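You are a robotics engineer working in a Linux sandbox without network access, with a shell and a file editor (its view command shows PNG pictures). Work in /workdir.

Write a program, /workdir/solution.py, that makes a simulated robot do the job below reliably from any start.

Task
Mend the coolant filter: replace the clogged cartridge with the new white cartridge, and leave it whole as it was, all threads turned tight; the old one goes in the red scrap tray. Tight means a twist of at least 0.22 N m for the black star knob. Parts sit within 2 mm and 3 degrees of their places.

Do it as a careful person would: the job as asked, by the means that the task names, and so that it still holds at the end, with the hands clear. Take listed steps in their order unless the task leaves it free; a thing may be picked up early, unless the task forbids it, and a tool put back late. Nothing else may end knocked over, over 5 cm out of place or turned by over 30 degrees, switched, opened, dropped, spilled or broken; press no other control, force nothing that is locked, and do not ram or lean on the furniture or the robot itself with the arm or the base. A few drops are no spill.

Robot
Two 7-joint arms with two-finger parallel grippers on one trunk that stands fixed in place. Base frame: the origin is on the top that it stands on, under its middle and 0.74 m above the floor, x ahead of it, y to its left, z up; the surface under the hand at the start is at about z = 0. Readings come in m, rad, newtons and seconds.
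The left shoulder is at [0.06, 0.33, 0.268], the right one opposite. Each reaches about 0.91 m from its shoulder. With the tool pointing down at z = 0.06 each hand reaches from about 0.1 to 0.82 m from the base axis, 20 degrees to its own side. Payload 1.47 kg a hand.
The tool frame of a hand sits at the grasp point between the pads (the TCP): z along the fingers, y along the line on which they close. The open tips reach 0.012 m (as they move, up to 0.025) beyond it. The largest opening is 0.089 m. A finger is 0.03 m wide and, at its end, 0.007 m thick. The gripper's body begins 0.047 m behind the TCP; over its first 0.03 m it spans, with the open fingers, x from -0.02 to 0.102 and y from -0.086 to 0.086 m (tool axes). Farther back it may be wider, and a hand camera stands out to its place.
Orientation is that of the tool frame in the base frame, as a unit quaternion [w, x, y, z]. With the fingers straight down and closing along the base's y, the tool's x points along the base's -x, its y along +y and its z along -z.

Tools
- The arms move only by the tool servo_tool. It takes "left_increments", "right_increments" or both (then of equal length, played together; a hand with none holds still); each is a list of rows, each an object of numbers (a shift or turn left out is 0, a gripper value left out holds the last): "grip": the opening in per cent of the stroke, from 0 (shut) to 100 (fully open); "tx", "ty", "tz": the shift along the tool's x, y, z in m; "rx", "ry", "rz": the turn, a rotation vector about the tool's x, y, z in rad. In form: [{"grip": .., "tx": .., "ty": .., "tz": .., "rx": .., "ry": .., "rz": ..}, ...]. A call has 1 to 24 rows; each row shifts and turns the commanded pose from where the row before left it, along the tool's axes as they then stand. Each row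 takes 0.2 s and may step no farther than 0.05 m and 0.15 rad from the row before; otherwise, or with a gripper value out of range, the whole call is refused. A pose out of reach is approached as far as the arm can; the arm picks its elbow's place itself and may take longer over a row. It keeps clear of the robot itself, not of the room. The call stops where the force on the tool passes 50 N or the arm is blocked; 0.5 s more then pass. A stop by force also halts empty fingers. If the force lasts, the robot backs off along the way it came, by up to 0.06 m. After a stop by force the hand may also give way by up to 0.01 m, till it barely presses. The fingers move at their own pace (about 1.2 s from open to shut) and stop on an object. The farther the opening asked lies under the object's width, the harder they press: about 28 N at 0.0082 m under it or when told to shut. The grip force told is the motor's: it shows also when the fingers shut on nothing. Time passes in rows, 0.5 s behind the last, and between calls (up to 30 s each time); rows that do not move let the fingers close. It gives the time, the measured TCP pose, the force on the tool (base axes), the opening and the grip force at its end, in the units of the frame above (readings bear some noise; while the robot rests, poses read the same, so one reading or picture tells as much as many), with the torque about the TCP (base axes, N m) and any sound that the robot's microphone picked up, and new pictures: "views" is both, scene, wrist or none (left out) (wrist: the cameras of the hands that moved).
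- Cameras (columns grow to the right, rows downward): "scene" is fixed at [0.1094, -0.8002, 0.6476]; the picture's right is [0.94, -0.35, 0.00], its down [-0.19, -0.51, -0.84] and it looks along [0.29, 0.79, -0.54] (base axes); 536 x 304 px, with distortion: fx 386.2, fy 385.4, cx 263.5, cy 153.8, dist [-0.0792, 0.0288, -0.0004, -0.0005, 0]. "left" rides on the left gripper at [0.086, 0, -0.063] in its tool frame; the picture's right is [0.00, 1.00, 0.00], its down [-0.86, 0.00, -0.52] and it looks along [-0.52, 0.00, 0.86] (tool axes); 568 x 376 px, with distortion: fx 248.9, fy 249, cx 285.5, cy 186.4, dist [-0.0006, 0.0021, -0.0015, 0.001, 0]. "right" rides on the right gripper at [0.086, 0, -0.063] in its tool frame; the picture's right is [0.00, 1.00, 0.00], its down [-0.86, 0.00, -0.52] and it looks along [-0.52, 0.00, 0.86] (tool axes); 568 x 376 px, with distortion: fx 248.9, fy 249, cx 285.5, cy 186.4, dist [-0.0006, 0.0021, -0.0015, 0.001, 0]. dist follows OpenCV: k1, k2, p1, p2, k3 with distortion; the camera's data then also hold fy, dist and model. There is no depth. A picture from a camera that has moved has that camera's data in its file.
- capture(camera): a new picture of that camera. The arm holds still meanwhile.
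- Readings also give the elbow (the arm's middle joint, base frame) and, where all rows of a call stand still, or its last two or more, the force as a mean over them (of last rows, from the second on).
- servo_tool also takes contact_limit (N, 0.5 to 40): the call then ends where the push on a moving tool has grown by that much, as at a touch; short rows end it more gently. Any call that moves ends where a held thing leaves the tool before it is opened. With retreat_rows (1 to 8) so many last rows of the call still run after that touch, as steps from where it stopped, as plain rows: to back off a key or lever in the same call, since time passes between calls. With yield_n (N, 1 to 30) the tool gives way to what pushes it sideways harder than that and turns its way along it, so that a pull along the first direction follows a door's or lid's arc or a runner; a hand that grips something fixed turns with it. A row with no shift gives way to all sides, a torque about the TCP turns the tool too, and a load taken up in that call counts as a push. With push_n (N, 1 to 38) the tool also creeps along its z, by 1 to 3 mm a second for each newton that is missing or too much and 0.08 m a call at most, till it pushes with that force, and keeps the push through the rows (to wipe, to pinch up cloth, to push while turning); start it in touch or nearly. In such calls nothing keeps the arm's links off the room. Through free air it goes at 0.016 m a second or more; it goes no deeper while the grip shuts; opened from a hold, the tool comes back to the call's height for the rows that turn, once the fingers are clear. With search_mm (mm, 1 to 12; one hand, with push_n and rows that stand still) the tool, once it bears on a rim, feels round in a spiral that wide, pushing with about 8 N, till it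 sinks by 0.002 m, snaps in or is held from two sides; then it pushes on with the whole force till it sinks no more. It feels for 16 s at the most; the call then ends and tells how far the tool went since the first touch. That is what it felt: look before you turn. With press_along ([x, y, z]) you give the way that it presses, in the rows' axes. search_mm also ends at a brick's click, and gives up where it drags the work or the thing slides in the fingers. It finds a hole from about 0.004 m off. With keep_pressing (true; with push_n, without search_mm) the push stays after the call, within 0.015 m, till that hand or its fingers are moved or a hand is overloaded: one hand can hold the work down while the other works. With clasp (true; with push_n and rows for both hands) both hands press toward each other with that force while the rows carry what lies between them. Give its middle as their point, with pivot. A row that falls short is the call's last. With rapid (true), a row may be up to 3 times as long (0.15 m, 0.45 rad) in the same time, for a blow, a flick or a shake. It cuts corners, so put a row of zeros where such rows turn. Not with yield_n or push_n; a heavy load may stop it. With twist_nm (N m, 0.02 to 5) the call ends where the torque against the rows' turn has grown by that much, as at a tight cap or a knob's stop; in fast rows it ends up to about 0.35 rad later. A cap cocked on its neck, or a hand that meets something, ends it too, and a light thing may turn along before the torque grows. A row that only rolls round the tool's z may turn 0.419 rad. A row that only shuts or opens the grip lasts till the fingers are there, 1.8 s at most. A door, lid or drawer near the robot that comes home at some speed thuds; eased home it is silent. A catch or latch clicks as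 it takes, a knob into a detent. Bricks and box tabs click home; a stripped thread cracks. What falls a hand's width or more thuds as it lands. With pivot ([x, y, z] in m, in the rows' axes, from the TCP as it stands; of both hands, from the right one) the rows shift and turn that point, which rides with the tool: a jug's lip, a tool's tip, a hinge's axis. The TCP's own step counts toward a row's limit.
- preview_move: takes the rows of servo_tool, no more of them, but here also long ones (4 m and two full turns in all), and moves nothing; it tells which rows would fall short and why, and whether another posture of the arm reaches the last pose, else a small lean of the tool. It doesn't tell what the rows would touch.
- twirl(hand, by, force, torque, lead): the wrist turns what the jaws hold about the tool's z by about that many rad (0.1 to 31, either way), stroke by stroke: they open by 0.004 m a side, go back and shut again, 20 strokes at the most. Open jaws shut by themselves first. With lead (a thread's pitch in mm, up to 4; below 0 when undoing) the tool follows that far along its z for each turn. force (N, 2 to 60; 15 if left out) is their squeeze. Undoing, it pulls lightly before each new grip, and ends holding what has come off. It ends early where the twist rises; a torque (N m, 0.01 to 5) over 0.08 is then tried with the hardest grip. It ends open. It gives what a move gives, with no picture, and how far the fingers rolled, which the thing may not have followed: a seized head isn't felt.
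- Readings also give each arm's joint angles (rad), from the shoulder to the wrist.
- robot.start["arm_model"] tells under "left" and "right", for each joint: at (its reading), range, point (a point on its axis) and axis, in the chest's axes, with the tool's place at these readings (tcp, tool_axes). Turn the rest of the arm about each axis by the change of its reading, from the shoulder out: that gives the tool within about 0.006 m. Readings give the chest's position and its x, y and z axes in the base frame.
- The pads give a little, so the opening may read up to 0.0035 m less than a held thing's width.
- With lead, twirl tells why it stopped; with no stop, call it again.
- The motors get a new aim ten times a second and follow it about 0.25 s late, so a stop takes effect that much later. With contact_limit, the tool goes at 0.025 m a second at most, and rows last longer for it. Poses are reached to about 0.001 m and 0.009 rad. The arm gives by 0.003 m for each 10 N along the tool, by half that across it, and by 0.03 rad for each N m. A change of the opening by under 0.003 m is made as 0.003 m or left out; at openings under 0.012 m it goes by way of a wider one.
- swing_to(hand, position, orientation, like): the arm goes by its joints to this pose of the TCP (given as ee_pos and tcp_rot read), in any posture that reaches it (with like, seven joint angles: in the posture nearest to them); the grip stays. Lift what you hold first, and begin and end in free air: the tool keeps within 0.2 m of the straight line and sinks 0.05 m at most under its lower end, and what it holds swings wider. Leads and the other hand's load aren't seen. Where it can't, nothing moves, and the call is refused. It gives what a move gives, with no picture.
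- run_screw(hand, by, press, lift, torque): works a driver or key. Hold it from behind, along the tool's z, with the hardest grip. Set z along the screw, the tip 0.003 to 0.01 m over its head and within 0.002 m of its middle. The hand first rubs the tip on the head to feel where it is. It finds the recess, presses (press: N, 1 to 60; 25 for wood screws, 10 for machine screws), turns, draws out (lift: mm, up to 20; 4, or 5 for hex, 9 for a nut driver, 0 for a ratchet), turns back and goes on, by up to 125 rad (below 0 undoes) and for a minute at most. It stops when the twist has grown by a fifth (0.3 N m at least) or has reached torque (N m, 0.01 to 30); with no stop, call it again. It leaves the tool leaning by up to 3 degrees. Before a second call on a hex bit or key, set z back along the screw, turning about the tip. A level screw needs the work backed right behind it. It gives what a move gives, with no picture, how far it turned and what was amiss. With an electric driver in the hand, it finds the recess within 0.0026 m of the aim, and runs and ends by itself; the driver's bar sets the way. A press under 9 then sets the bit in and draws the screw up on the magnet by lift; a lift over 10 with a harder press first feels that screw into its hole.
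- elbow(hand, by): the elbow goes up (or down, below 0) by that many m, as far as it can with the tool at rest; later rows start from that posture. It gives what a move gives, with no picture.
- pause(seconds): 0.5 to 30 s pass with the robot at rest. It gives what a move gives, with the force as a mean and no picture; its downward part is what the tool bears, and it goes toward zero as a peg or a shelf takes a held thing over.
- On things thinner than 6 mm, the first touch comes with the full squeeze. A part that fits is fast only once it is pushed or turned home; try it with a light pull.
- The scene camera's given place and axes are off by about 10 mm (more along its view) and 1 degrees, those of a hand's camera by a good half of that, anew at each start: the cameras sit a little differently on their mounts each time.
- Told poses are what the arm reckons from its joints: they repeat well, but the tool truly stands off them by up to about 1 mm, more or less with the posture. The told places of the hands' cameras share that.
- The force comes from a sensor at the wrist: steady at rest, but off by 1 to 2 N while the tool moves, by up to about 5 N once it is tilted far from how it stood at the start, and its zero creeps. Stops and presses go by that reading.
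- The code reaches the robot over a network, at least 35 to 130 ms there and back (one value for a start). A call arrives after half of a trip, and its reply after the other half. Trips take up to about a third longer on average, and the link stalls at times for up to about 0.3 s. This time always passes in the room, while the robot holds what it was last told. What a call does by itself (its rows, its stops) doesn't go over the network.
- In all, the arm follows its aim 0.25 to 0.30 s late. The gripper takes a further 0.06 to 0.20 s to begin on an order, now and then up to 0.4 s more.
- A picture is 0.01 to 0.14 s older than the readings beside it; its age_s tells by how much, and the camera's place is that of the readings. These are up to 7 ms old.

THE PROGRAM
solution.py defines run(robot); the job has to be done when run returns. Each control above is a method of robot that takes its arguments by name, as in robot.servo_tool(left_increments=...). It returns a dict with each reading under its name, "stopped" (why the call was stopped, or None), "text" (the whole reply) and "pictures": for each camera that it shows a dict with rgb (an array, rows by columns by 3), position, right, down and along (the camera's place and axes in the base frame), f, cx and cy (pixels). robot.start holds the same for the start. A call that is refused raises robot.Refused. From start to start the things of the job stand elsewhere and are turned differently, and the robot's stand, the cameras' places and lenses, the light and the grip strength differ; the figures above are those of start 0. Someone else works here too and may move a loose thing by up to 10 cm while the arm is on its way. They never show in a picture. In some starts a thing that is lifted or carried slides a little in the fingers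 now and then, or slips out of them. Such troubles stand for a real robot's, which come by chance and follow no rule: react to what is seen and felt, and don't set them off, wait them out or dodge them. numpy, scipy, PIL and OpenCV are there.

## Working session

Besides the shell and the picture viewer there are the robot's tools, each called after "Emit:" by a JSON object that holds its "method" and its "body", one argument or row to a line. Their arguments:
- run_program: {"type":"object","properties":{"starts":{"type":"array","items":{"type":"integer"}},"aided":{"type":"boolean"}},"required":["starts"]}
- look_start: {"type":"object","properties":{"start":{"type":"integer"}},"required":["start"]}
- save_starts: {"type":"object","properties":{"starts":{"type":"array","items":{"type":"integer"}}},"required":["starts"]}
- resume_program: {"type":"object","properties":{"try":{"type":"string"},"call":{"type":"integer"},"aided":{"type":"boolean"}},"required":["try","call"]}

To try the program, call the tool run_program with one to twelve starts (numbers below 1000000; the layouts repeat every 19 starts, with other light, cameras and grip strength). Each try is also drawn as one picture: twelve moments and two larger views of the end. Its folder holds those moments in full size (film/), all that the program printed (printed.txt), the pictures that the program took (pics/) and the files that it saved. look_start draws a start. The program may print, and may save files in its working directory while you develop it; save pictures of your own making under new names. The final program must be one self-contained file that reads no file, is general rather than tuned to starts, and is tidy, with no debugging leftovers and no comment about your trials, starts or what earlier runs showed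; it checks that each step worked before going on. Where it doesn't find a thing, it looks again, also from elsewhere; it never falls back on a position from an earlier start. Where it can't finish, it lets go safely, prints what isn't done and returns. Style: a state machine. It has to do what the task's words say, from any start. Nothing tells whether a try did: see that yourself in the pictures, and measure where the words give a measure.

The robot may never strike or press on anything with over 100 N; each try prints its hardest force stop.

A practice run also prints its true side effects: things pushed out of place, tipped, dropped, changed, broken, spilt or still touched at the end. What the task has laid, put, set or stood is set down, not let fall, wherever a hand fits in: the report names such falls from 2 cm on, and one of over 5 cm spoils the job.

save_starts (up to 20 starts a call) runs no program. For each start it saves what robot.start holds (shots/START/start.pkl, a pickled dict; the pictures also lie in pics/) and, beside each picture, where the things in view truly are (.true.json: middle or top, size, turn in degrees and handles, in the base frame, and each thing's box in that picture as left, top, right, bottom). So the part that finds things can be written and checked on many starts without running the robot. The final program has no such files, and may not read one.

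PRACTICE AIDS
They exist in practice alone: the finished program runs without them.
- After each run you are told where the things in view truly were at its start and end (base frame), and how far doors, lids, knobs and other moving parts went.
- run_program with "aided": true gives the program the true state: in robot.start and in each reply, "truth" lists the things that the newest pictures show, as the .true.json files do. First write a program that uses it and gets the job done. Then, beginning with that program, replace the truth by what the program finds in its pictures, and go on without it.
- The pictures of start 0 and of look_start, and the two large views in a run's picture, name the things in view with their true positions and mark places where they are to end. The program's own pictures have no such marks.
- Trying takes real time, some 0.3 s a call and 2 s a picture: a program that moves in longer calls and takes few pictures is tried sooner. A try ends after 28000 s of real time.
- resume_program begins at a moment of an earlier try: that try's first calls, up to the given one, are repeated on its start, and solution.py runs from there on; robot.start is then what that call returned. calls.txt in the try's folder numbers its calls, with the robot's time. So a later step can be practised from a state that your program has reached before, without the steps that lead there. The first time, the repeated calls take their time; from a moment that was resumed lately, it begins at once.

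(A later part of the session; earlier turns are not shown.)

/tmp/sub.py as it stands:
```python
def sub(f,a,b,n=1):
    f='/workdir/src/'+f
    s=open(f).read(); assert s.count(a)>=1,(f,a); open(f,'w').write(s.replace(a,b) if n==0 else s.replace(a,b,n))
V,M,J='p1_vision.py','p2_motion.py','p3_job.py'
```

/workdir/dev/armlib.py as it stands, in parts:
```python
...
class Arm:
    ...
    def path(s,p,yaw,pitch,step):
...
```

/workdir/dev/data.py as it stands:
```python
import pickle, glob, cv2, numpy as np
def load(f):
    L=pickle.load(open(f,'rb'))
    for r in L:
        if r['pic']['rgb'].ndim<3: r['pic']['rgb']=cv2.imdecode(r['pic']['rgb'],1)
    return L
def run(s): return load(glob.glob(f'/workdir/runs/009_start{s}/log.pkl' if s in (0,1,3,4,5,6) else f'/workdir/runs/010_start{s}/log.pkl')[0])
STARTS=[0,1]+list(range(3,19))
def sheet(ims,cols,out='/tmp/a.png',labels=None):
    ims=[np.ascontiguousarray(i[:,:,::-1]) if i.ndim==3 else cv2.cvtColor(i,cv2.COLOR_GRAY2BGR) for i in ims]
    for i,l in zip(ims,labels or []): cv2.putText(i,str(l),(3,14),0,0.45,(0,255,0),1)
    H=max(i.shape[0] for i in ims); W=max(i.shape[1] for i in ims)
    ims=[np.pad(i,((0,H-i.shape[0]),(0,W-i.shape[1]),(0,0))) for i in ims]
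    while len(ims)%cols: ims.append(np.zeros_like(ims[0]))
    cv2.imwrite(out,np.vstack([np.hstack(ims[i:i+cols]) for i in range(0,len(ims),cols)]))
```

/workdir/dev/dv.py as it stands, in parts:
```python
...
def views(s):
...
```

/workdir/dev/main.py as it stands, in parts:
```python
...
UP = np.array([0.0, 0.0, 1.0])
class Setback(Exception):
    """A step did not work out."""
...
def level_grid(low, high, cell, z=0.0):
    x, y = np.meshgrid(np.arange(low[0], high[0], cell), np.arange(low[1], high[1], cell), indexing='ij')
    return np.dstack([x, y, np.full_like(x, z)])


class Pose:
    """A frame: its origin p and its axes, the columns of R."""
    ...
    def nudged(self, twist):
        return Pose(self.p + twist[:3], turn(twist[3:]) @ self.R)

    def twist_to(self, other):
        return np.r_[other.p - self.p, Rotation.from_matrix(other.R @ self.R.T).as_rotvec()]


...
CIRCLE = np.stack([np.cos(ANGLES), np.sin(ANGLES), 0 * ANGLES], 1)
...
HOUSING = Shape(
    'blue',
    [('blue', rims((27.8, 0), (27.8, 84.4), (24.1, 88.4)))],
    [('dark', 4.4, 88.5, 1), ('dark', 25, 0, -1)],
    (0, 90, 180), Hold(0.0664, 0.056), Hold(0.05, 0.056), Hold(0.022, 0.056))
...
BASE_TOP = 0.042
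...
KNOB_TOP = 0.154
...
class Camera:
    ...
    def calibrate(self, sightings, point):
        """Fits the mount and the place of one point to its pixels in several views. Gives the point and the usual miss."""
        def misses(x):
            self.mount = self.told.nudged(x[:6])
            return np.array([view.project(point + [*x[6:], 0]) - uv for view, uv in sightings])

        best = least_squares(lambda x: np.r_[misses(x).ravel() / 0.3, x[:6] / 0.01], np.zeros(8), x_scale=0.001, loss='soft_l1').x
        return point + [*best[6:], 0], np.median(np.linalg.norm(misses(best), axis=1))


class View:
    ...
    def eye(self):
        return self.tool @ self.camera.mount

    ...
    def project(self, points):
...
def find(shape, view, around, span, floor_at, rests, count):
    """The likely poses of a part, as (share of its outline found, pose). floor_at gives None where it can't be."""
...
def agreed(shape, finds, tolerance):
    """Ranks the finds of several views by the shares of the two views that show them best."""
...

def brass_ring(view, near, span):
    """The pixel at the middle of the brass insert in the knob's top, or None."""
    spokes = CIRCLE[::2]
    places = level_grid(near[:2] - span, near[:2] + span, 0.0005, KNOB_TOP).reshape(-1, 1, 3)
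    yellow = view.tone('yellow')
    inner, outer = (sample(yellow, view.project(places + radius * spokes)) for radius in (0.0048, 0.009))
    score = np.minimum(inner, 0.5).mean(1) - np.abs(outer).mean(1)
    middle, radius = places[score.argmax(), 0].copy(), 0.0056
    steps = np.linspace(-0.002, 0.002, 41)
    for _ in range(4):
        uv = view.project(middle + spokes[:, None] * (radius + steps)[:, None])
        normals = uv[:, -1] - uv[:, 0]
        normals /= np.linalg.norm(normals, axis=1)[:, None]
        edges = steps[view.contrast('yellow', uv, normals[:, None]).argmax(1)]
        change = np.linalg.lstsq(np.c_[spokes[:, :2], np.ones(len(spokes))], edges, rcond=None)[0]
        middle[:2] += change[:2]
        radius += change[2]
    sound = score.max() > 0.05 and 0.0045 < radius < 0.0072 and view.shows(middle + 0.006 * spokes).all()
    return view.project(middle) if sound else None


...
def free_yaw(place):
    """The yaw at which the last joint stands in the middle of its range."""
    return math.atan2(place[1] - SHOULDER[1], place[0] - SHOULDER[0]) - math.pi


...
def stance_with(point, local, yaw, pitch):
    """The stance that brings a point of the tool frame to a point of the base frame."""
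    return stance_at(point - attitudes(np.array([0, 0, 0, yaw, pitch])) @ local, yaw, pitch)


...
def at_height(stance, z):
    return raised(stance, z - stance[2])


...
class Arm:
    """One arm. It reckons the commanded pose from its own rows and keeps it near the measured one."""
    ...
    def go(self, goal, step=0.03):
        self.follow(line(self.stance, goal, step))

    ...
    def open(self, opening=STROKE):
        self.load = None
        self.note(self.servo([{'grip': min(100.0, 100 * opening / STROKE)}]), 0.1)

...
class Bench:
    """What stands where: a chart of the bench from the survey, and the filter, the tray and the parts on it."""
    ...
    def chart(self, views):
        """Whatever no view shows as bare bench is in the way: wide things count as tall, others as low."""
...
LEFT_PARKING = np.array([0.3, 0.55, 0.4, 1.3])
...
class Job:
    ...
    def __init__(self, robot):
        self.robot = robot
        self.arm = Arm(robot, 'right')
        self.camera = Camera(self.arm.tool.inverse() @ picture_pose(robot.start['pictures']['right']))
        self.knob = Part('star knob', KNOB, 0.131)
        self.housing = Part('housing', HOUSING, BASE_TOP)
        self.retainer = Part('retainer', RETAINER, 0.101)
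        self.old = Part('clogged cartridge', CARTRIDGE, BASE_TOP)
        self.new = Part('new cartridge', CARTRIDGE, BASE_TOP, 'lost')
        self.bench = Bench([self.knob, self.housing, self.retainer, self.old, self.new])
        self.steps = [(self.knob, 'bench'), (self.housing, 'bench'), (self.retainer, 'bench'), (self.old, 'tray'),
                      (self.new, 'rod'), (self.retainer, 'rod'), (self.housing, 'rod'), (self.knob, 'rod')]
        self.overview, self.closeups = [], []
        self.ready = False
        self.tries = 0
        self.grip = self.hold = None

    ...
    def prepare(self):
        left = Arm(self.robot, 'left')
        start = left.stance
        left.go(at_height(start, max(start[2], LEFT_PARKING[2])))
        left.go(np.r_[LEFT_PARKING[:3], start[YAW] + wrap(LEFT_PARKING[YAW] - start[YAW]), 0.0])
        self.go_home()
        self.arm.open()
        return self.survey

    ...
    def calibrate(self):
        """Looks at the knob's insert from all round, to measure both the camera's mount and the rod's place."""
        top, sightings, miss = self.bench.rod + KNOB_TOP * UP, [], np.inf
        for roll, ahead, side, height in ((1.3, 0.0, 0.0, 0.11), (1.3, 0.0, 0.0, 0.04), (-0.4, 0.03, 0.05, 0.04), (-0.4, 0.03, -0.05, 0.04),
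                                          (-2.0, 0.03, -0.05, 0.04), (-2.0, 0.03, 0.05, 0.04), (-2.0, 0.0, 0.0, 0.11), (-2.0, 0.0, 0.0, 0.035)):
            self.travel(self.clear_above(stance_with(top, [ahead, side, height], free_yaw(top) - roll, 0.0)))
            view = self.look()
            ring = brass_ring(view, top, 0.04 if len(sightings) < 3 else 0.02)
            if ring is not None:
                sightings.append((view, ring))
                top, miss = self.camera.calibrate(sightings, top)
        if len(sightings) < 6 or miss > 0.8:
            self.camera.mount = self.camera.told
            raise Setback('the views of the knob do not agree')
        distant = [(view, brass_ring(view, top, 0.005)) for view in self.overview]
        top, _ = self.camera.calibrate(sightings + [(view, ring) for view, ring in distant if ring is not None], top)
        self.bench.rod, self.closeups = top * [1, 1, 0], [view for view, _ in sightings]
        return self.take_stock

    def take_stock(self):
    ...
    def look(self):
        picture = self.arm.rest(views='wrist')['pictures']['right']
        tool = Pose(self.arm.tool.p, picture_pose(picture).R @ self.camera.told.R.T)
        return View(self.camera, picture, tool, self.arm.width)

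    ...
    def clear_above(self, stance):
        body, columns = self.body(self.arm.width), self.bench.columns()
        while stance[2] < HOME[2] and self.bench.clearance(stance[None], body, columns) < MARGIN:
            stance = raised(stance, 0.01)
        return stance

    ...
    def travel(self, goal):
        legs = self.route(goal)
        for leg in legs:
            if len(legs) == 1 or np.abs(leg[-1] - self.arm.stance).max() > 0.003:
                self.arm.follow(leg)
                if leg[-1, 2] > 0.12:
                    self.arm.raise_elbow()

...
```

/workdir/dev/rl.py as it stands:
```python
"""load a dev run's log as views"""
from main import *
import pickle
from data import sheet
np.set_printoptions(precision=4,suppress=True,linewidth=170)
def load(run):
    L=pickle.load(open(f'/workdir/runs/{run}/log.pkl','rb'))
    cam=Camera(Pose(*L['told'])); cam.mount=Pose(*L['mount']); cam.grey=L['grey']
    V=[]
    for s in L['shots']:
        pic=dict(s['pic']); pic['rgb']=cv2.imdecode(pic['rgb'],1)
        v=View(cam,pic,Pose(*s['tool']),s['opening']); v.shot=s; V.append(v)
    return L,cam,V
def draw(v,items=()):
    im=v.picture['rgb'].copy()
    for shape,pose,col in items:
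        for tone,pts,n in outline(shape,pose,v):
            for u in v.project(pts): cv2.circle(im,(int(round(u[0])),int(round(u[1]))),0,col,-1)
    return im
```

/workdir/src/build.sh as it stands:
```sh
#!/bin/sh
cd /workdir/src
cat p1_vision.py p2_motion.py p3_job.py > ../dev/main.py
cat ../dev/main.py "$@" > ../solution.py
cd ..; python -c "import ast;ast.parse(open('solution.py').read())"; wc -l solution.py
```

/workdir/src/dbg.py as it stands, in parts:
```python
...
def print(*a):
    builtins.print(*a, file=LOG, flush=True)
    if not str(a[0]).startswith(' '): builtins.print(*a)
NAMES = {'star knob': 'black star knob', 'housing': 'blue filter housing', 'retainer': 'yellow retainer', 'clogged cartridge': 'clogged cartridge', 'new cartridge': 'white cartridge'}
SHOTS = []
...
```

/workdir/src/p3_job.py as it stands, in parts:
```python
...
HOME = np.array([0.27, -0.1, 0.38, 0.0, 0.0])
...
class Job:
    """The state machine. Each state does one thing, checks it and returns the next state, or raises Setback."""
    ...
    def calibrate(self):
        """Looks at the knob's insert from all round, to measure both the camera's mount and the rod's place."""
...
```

```bash
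cd /workdir; cut -c1-220 runs/019_start30/full.txt | head -40; cd dev; python - <<'EOF'
from rl import *
L,cam,V=load('019_start30')
print(len(V),[v.shot['state'] for v in V])
sheet([draw(v,[(HOUSING,Pose([.21,-.1,.042]),(0,255,0))]) for v in V[:12]],3,'/tmp/a.png',labels=range(12))
EOF
```

```text
 prepare     star knob         t    10 cpu  0.0 [ 0.27  -0.101  0.38   0.     0.004] w 0.0889 j [0.9, -0.5, -0.1, 2.1, -0.0, 1.6, -2.3]
 survey      star knob         t    26 cpu  0.9 [ 0.27  -0.1    0.38  -4.31   0.002] w 0.0889 j [0.5, -0.6, 0.2, 2.1, 0.1, 1.6, 1.9]
 calibrate   star knob         t    58 cpu  1.0 [ 0.194 -0.087  0.189 -0.075  0.   ] w 0.0889 j [1.3, -0.7, -0.2, 2.7, -0.2, 1.1, -1.9]
survey: the views of the knob do not agree
 recover     star knob         t    58 cpu  0.0 [ 0.194 -0.087  0.189 -0.075  0.   ] w 0.0889 j [1.3, -0.7, -0.2, 2.7, -0.2, 1.1, -1.9]
 prepare     star knob         t    58 cpu  0.0 [ 0.194 -0.087  0.189 -0.075  0.   ] w 0.0889 j [1.3, -0.7, -0.2, 2.7, -0.2, 1.1, -1.9]
survey: the arm fell short
 recover     star knob         t    58 cpu  0.0 [ 0.194 -0.087  0.189 -0.075  0.   ] w 0.0889 j [1.3, -0.7, -0.2, 2.7, -0.2, 1.1, -1.9]
 reset_posture star knob         t    62 cpu  0.0 [ 0.271 -0.1    0.38   0.     0.   ] w 0.0889 j [0.9, -0.5, -0.0, 2.1, -0.0, 1.6, -2.3]
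 prepare     star knob         t    62 cpu  0.0 [ 0.271 -0.1    0.38   0.     0.   ] w 0.0889 j [0.9, -0.5, -0.0, 2.1, -0.0, 1.6, -2.3]
survey: the arm fell short
 recover     star knob         t    62 cpu  0.0 [ 0.271 -0.1    0.38   0.     0.   ] w 0.0889 j [0.9, -0.5, -0.0, 2.1, -0.0, 1.6, -2.3]
 reset_posture star knob         t    65 cpu  0.0 [ 0.27 -0.1   0.38  0.   -0.  ] w 0.0889 j [0.9, -0.5, -0.0, 2.1, -0.0, 1.6, -2.3]
 prepare     star knob         t    65 cpu  0.0 [ 0.27 -0.1   0.38  0.   -0.  ] w 0.0889 j [0.9, -0.5, -0.0, 2.1, -0.0, 1.6, -2.3]
survey: the arm fell short
 recover     star knob         t    65 cpu  0.0 [ 0.27 -0.1   0.38  0.   -0.  ] w 0.0889 j [0.9, -0.5, -0.0, 2.1, -0.0, 1.6, -2.3]
 reset_posture star knob         t    67 cpu  0.0 [ 0.27 -0.1   0.38  0.    0.  ] w 0.0889 j [0.9, -0.5, -0.0, 2.1, -0.0, 1.6, -2.3]
 prepare     star knob         t    67 cpu  0.0 [ 0.27 -0.1   0.38  0.    0.  ] w 0.0889 j [0.9, -0.5, -0.0, 2.1, -0.0, 1.6, -2.3]
survey: the arm fell short
 recover     star knob         t    67 cpu  0.0 [ 0.27 -0.1   0.38  0.    0.  ] w 0.0889 j [0.9, -0.5, -0.0, 2.1, -0.0, 1.6, -2.3]
 reset_posture star knob         t    70 cpu  0.0 [ 0.27 -0.1   0.38  0.    0.  ] w 0.0889 j [0.9, -0.5, -0.0, 2.1, -0.0, 1.6, -2.3]
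 prepare     star knob         t    70 cpu  0.0 [ 0.27 -0.1   0.38  0.    0.  ] w 0.0889 j [0.9, -0.5, -0.0, 2.1, -0.0, 1.6, -2.3]
survey: the arm fell short
 recover     star knob         t    70 cpu  0.0 [ 0.27 -0.1   0.38  0.    0.  ] w 0.0889 j [0.9, -0.5, -0.0, 2.1, -0.0, 1.6, -2.3]
 reset_posture star knob         t    72 cpu  0.0 [ 0.27 -0.1   0.38  0.    0.  ] w 0.0889 j [0.9, -0.5, -0.0, 2.1, -0.0, 1.6, -2.3]
 prepare     star knob         t    72 cpu  0.0 [ 0.27 -0.1   0.38  0.    0.  ] w 0.0889 j [0.9, -0.5, -0.0, 2.1, -0.0, 1.6, -2.3]
survey: the arm fell short
 recover     star knob         t    72 cpu  0.0 [ 0.27 -0.1   0.38  0.    0.  ] w 0.0889 j [0.9, -0.5, -0.0, 2.1, -0.0, 1.6, -2.3]
 reset_posture star knob         t    74 cpu  0.0 [ 0.27 -0.1   0.38  0.    0.  ] w 0.0889 j [0.9, -0.5, -0.0, 2.1, -0.0, 1.6, -2.3]
 prepare     star knob         t    74 cpu  0.0 [ 0.27 -0.1   0.38  0.    0.  ] w 0.0889 j [0.9, -0.5, -0.0, 2.1, -0.0, 1.6, -2.3]
survey: the arm fell short
 recover     star knob         t    74 cpu  0.0 [ 0.27 -0.1   0.38  0.    0.  ] w 0.0889 j [0.9, -0.5, -0.0, 2.1, -0.0, 1.6, -2.3]
 reset_posture star knob         t    77 cpu  0.0 [ 0.27 -0.1   0.38  0.    0.  ] w 0.0889 j [0.9, -0.5, -0.0, 2.1, -0.0, 1.6, -2.3]
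 prepare     star knob         t    77 cpu  0.0 [ 0.27 -0.1   0.38  0.    0.  ] w 0.0889 j [0.9, -0.5, -0.0, 2.1, -0.0, 1.6, -2.3]
survey: the arm fell short
 recover     star knob         t    77 cpu  0.0 [ 0.27 -0.1   0.38  0.    0.  ] w 0.0889 j [0.9, -0.5, -0.0, 2.1, -0.0, 1.6, -2.3]
 reset_posture star knob         t    79 cpu  0.0 [ 0.27 -0.1   0.38  0.    0.  ] w 0.0889 j [0.9, -0.5, -0.0, 2.1, -0.0, 1.6, -2.3]
 prepare     star knob         t    79 cpu  0.0 [ 0.27 -0.1   0.38  0.    0.  ] w 0.0889 j [0.9, -0.5, -0.0, 2.1, -0.0, 1.6, -2.3]
survey: the arm fell short
 recover     star knob         t    79 cpu  0.0 [ 0.27 -0.1   0.38  0.    0.  ] w 0.0889 j [0.9, -0.5, -0.0, 2.1, -0.0, 1.6, -2.3]
12 ['survey', 'survey', 'survey', 'survey', 'calibrate', 'calibrate', 'calibrate', 'calibrate', 'calibrate', 'calibrate', 'calibrate', 'calibrate']
```

View /tmp/a.png

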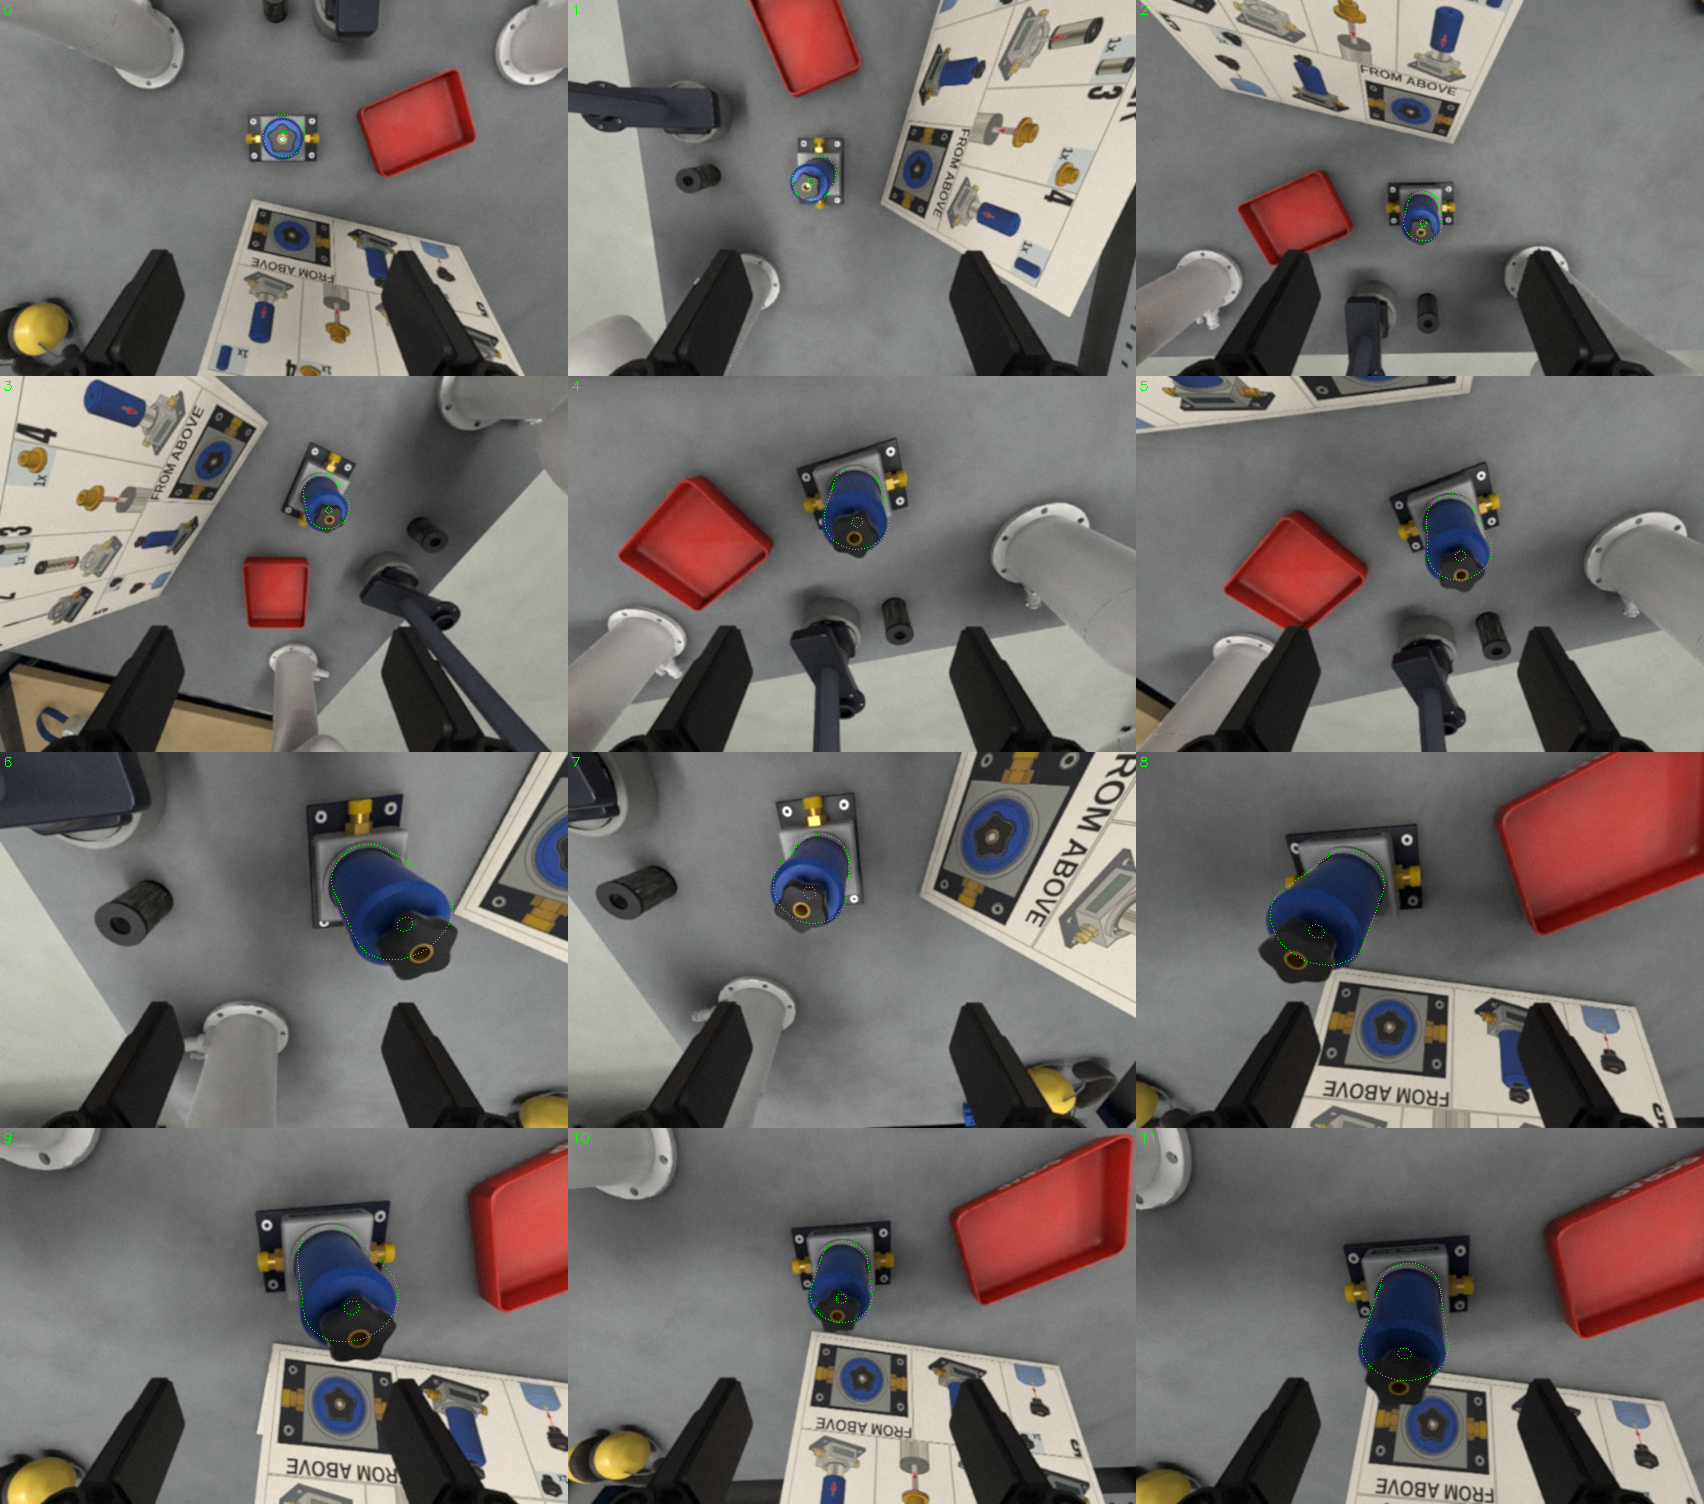

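```bash
cd /workdir/dev; python - <<'EOF'
from rl import *
L,cam,V=load('019_start30')
cam.mount=cam.told
job=Job.__new__(Job); job.camera=cam; job.bench=Bench([]); job.bench.chart(V[:4])
finds=[find(replace(HOUSING,marks=[]),v,HOME[:3],.35,job.base_at,(0,),6) for v in V[:4]]
ranked=agreed(HOUSING,finds,.05); print([(round(q,2),p.p.round(3)) for q,p in ranked[:5]])
top=ranked[0][1].p*[1,1,0]+KNOB_TOP*UP; S=[]; ims=[]
for v in V[4:]:
    ring=brass_ring(v,top,.04 if len(S)<3 else .02)
    im=v.picture['rgb'].copy()
    if ring is not None:
        S.append((v,ring)); top,miss=cam.calibrate(S,top); cv2.circle(im,tuple(ring.round().astype(int).tolist()),2,(0,255,0),-1)
    print(ring,top,miss,cam.told.twist_to(cam.mount)); ims.append(im)
sheet(ims,3)
EOF
```

```text
[(1.62, array([ 0.204, -0.097,  0.042])), (1.57, array([ 0.21 , -0.094,  0.042])), (1.51, array([ 0.215, -0.102,  0.042])), (1.5, array([ 0.216, -0.102,  0.042])), (1.5, array([ 0.207, -0.105,  0.042]))]
[245.5804 127.9028] [ 0.2405 -0.0767  0.154 ] 7.08944277208083e-11 [ 0. -0. -0. -0.  0.  0.]
[324.7135 198.9547] [ 0.1943 -0.0868  0.154 ] 0.06704139249406002 [-0.0664  0.0098  0.0767 -0.0038 -0.0009  0.0093]
None [ 0.1943 -0.0868  0.154 ] 0.06704139249406002 [-0.0664  0.0098  0.0767 -0.0038 -0.0009  0.0093]
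None [ 0.1943 -0.0868  0.154 ] 0.06704139249406002 [-0.0664  0.0098  0.0767 -0.0038 -0.0009  0.0093]
None [ 0.1943 -0.0868  0.154 ] 0.06704139249406002 [-0.0664  0.0098  0.0767 -0.0038 -0.0009  0.0093]
None [ 0.1943 -0.0868  0.154 ] 0.06704139249406002 [-0.0664  0.0098  0.0767 -0.0038 -0.0009  0.0093]
None [ 0.1943 -0.0868  0.154 ] 0.06704139249406002 [-0.0664  0.0098  0.0767 -0.0038 -0.0009  0.0093]
[484.5268 140.3559] [ 0.192  -0.0718  0.154 ] 0.07800519671357171 [-0.0722 -0.0034  0.0747 -0.0039 -0.0013  0.0166]
```

View /tmp/a.png

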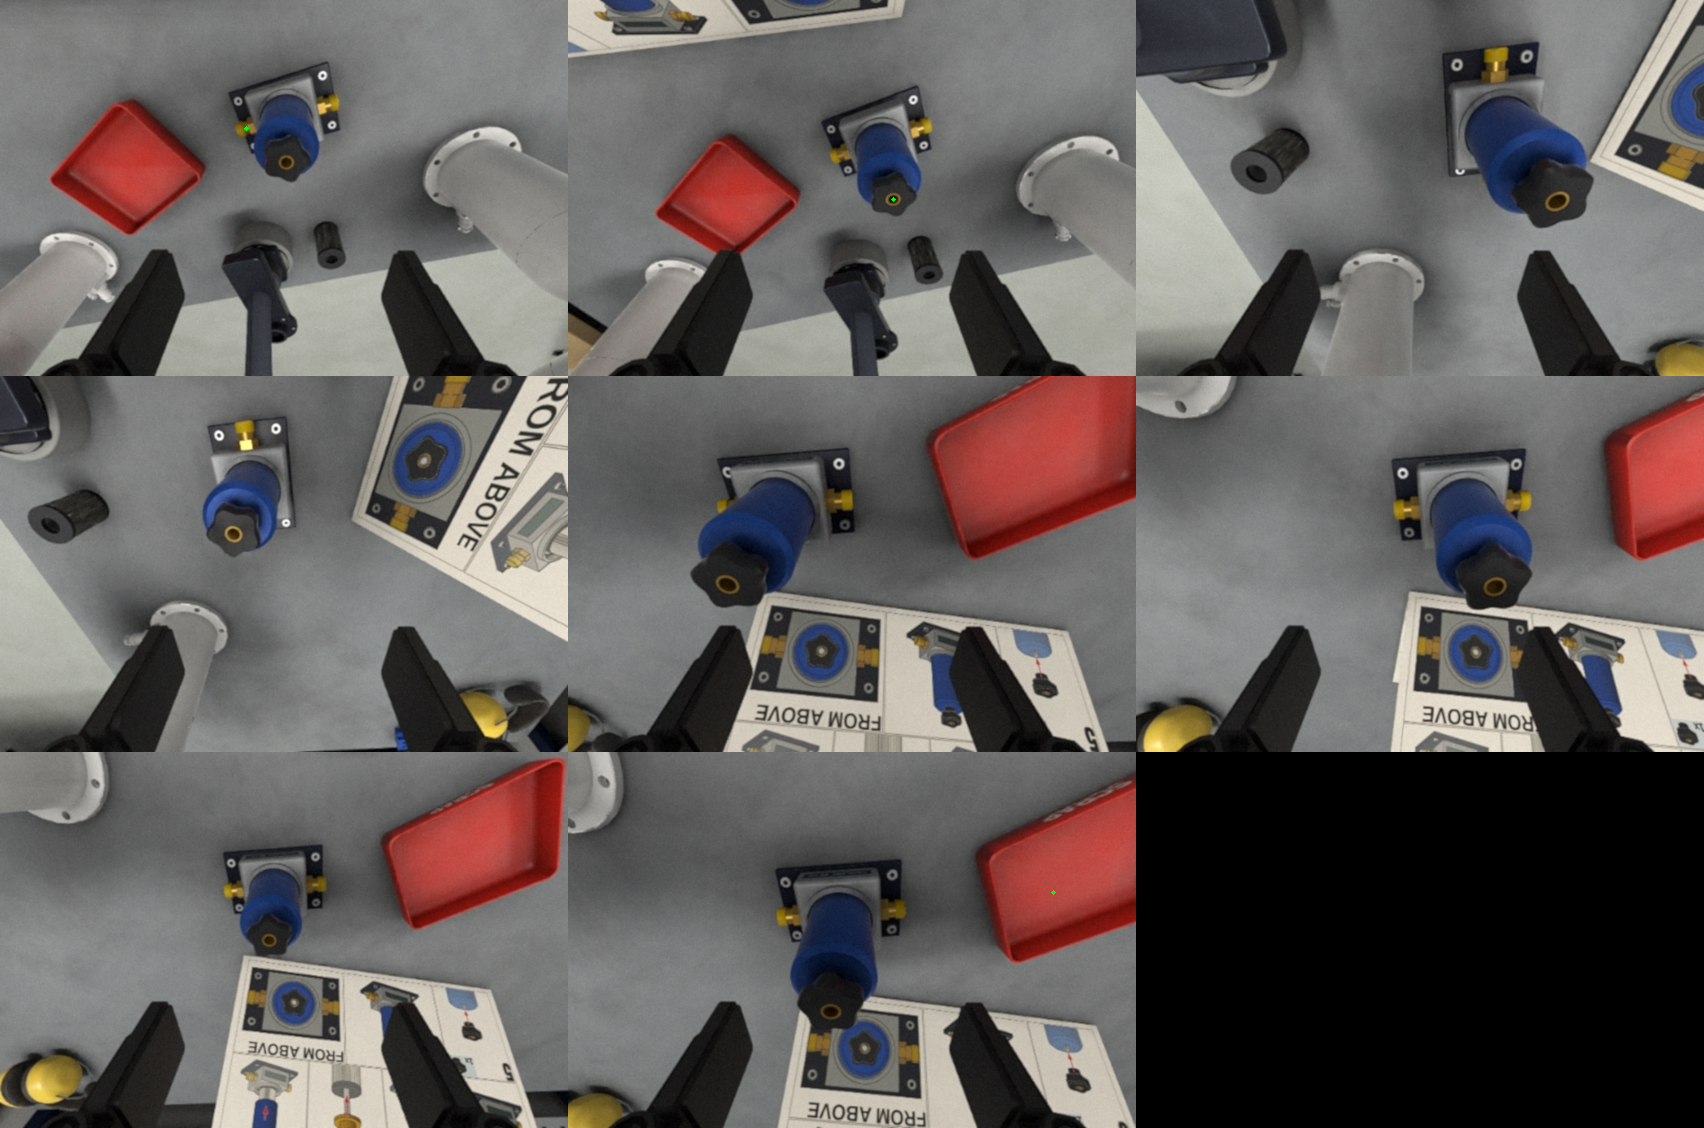

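```bash
cd /workdir; cp dev/main.py dev/main_old.py; cat > /tmp/e.py <<'EOF'
exec(open('/tmp/sub.py').read())
sub(V, '''        """Fits the mount and the place of one point to its pixels in several views. Gives the point and the usual miss."""
        def misses(x):
            self.mount = self.told.nudged(x[:6])
            return np.array([view.project(point + [*x[6:], 0]) - uv for view, uv in sightings])

        best = least_squares(lambda x: np.r_[misses(x).ravel() / 0.3, x[:6] / 0.01], np.zeros(8), x_scale=0.001, loss='soft_l1').x
        return point + [*best[6:], 0], np.median(np.linalg.norm(misses(best), axis=1))
''', '''        """Fits the mount and the place of one point to its pixels in several views. Gives the point, or None if too few agree."""
        def misses(x):
            self.mount = self.told.nudged(x[:6])
            return np.array([view.project(point + [*x[6:], 0]) - uv for view, uv in sightings])

        while len(sightings) >= 7:
            best = least_squares(lambda x: np.r_[misses(x).ravel() / 0.3, x[:6] / 0.01], np.zeros(8), x_scale=0.001, loss='soft_l1').x
            sizes = np.linalg.norm(misses(best), axis=1)
            if sizes.max() < 2.0:
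                return point + [*best[6:], 0]
            sightings = [sighting for sighting, size in zip(sightings, sizes) if size < sizes.max()]
        self.mount = self.told
        return None
''')
sub(V, '''def brass_ring(view, near, span):
    """The pixel at the middle of the brass insert in the knob's top, or None."""
    spokes = CIRCLE[::2]
    places = level_grid(near[:2] - span, near[:2] + span, 0.0005, KNOB_TOP).reshape(-1, 1, 3)
''', '''def brass_ring(view, near):
    """The pixel at the middle of the brass insert in the knob on top of the housing, or None."""
    housings = find(replace(HOUSING, marks=[]), view, near, 0.08, lambda place: BASE_TOP, (0,), 3)
    if not housings:
        return None
    spokes, axis = CIRCLE[::2], housings[0][1].p[:2]
    places = level_grid(axis - 0.012, axis + 0.012, 0.0005, KNOB_TOP).reshape(-1, 1, 3)
''')
sub(J, '''        top, sightings, miss = self.bench.rod + KNOB_TOP * UP, [], np.inf
''', '''        top, self.closeups = self.bench.rod + KNOB_TOP * UP, []
''')
sub(J, '''            self.travel(self.clear_above(stance_with(top, [ahead, side, height], free_yaw(top) - roll, 0.0)))
            view = self.look()
            ring = brass_ring(view, top, 0.04 if len(sightings) < 3 else 0.02)
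            if ring is not None:
                sightings.append((view, ring))
                top, miss = self.camera.calibrate(sightings, top)
        if len(sightings) < 6 or miss > 0.8:
            self.camera.mount = self.camera.told
            raise Setback('the views of the knob do not agree')
        distant = [(view, brass_ring(view, top, 0.005)) for view in self.overview]
        top, _ = self.camera.calibrate(sightings + [(view, ring) for view, ring in distant if ring is not None], top)
        self.bench.rod, self.closeups = top * [1, 1, 0], [view for view, _ in sightings]
        return self.take_stock
''', '''            self.travel(self.clear_above(stance_with(top, [ahead, side, height], free_yaw(top) - roll - 0.1 * self.tries, 0.0)))
            self.closeups.append(self.look())
        rings = [(view, brass_ring(view, top)) for view in self.closeups + self.overview]
        top = self.camera.calibrate([(view, ring) for view, ring in rings if ring is not None], top)
        if top is None:
            raise Setback('the views of the knob do not agree')
        self.bench.rod = top * [1, 1, 0]
        return self.take_stock
''')
sub(J, '''        self.arm = Arm(robot, 'right')
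''', '''        self.arm, self.left = Arm(robot, 'right'), Arm(robot, 'left')
''')
sub(J, '''        left = Arm(self.robot, 'left')
        start = left.stance
        left.go(at_height(start, max(start[2], LEFT_PARKING[2])))
        left.go(np.r_[''', '''        start = self.left.stance
        self.left.go(at_height(start, max(start[2], LEFT_PARKING[2])))
        self.left.go(np.r_[''')
EOF
python /tmp/e.py; src/build.sh dbg.py; cd dev; cat > t3.py <<'EOF'
from rl import *
import sys,time,glob,os
runs=sorted(os.path.basename(d) for d in glob.glob('/workdir/runs/0[1-9][0-9]_*') if os.path.basename(d)>='016' and os.path.exists(d+'/log.pkl'))
for run in runs[int(sys.argv[1])::2]:
    L,cam,V=load(run); old=cam.mount; cam.mount=cam.told
    ov=[v for v in V if v.shot['state']=='survey'][:4]; cu=[v for v in V if v.shot['state']=='calibrate'][:8]
    T={}
    for v in (ov+cu)[::-1]: T.update({t['name']:t for t in v.shot['truth']})
    if not T: continue
    rod=np.array(T['black star knob']['centre'])*[1,1,0]
    job=Job.__new__(Job); job.camera=cam; job.bench=Bench([]); job.bench.chart(ov)
    finds=[find(replace(HOUSING,marks=[]),v,HOME[:3],.35,job.base_at,(0,),6) for v in ov]
    top=agreed(HOUSING,finds,.05)[0][1].p*[1,1,0]+KNOB_TOP*UP
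    t0=time.time(); rings=[(v,brass_ring(v,top)) for v in cu+ov]
    off=[np.linalg.norm(v.project(find(replace(HOUSING, marks=[]), v, top, 0.08, lambda p: BASE_TOP, (0,), 3)[0][1].p*[1,1,0]+KNOB_TOP*UP)-r)*np.linalg.norm(v.eye.p-top)/249*1e3 for v,r in rings if r is not None]
    t=cam.calibrate([x for x in rings if x[1] is not None],top)
    print(run,'rod',((t-rod)[:2]*1e3).round(1),'old',((L['rod']-rod)[:2]*1e3).round(1),'dmount',(old.twist_to(cam.mount)*1e3).round(1),'miss',' '.join('--' if r is None else '%.1f'%np.linalg.norm(v.project(t)-r) for v,r in rings),'anchor %.1f'%max(off),flush=True)
EOF
(python t3.py 0 > /tmp/o0 2>&1 &  python t3.py 1 > /tmp/o1 2>&1; wait); cat /tmp/o0 /tmp/o1
```

```text
1471 solution.py
016_start0 rod [ 0.2 -0. ] old [ 0.2 -0. ] dmount [ 0.  -0.   0.   0.  -0.1 -0.1] miss 0.2 0.3 0.0 0.2 0.2 0.2 0.3 0.2 0.2 0.2 0.1 0.4 anchor 3.1
016_start10 rod [-0.  0.] old [-0.  0.] dmount [ 0.  0.  0.  0. -0. -0.] miss 0.3 0.2 0.1 0.1 0.1 0.2 0.1 0.4 0.3 0.3 0.1 0.1 anchor 4.2
017_start11 rod [0.  0.8] old [0.  0.8] dmount [-0.   0.   0.  -0.1  0.   0.1] miss 0.1 0.5 0.4 0.1 1.5 0.3 0.7 0.1 0.5 0.6 0.5 0.8 anchor 2.7
018_start13 rod [0.1 0.1] old [0.1 0.1] dmount [-0. -0. -0. -0.  0.  0.] miss 0.1 0.2 0.2 0.3 0.4 0.3 0.3 0.1 0.1 0.2 0.2 0.0 anchor 7.3
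018_start2 rod [ 0.3 -0.1] old [ 0.3 -0.1] dmount [-0.   0.   0.   0.  -0.   0.1] miss 0.1 0.2 0.0 0.1 0.2 0.5 0.1 0.6 0.3 0.2 0.2 0.3 anchor 2.5
019_start21 rod [ 0.4 -0.4] old [ 0.4 -0.4] dmount [ 0.  -0.  -0.   0.  -0.  -0.1] miss 0.2 0.1 0.2 0.1 0.1 0.2 0.2 0.1 0.3 0.4 0.2 0.2 anchor 1.7
019_start23 rod [-0.5  0.4] old [-0.5  0.4] dmount [ 0.   0.   0.  -0.  -0.1  0.1] miss 0.7 0.1 1.7 0.3 0.8 1.3 0.2 0.1 0.5 0.6 1.1 1.7 anchor 1.3
019_start26 rod [ 0.3 -0.5] old [ 0.3 -0.5] dmount [-0.  -0.   0.  -0.   0.1  0. ] miss 0.4 0.3 0.2 0.2 0.3 0.3 0.1 0.1 0.2 0.3 0.1 0.0 anchor 0.8
019_start28 rod [-0.5 -1.2] old [-0.5 -1.2] dmount [ 0. -0. -0.  0.  0. -0.] miss 0.5 0.2 0.2 0.7 0.4 0.3 0.2 0.4 0.4 0.2 0.2 0.2 anchor 2.4
019_start31 rod [-0.1  0.9] old [-0.1  0.9] dmount [-0.   0.   0.   0.1  0.1 -0.1] miss 0.1 0.1 0.2 0.3 0.2 0.6 0.3 0.2 0.5 0.7 0.8 1.0 anchor 2.4
019_start33 rod [ 0.1 -0.3] old [ 0.1 -0.3] dmount [ 0.   0.  -0.  -0.   0.   0.1] miss 0.1 0.1 0.2 0.1 0.1 0.2 1.4 0.4 0.1 0.4 0.3 0.3 anchor 5.0
016_start1 rod [-0.1 -0.2] old [-0.1 -0.2] dmount [ 0.  -0.  -0.   0.  -0.1 -0. ] miss 0.5 0.6 0.2 0.6 0.4 0.3 0.2 0.2 0.5 0.3 0.3 0.4 anchor 3.0
016_start5 rod [0.1 0. ] old [0.1 0. ] dmount [-0. -0.  0. -0.  0.  0.] miss 0.1 0.2 0.4 0.3 0.5 0.3 0.3 0.7 0.1 0.2 0.3 0.2 anchor 3.7
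017_start3 rod [-0.7 -0.6] old [-0.7 -0.6] dmount [-0.   0.   0.   0.  -0.   0.1] miss 0.1 0.2 0.3 0.3 0.5 0.3 0.3 0.1 0.4 0.2 0.4 0.2 anchor 2.2
018_start18 rod [ 0.3 -0.2] old [ 0.3 -0.2] dmount [ 0.  -0.  -0.  -0.1 -0.   0.1] miss 0.0 0.2 0.1 0.2 0.3 0.0 0.1 0.1 0.1 0.1 0.0 0.1 anchor 2.4
018_start4 rod [0.  0.2] old [0.  0.2] dmount [ 0.   0.   0.   0.1 -0.  -0.1] miss 0.0 0.1 0.5 0.1 0.2 0.3 0.3 0.4 0.2 0.3 0.2 0.3 anchor 3.4
019_start22 rod [0.5 0.9] old [0.5 0.9] dmount [ 0.   0.  -0.   0.   0.   0.1] miss 0.3 0.2 0.2 0.3 0.3 0.3 0.2 0.1 0.2 0.1 0.1 0.2 anchor 3.7
019_start25 rod [-0.  -0.1] old [-0.  -0.1] dmount [-0.  -0.   0.  -0.   0.  -0.1] miss 0.1 0.4 0.4 0.2 0.2 0.2 0.4 0.5 0.2 0.1 0.0 0.0 anchor 1.2
019_start27 rod [ 0.2 -0.1] old [ 0.2 -0.1] dmount [-0.   0.   0.   0.   0.  -0.1] miss 0.2 0.2 0.1 0.4 0.1 0.4 0.1 0.4 0.1 0.2 0.3 0.2 anchor 2.6
019_start30 rod [0.2 0.2] old [-5.9  3.4] dmount [ 2.4  1.4  1.9 -1.   2.8 -5.3] miss 0.2 0.1 0.1 0.1 0.2 0.3 0.3 0.3 0.3 0.3 0.1 0.1 anchor 2.0
019_start32 rod [ 0.4 -0. ] old [ 0.4 -0. ] dmount [-0.  -0.  -0.  -0.1 -0.   0. ] miss 0.1 0.1 0.1 0.1 0.2 0.4 0.2 0.4 0.2 0.4 0.2 0.4 anchor 4.5
019_start37 rod [-0.1 -0.2] old [-0.1 -0.2] dmount [ 0.  -0.  -0.  -0.1 -0.1 -0. ] miss 0.1 0.4 0.1 0.1 0.0 0.6 0.5 0.1 0.3 0.3 0.5 0.5 anchor 1.9
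```

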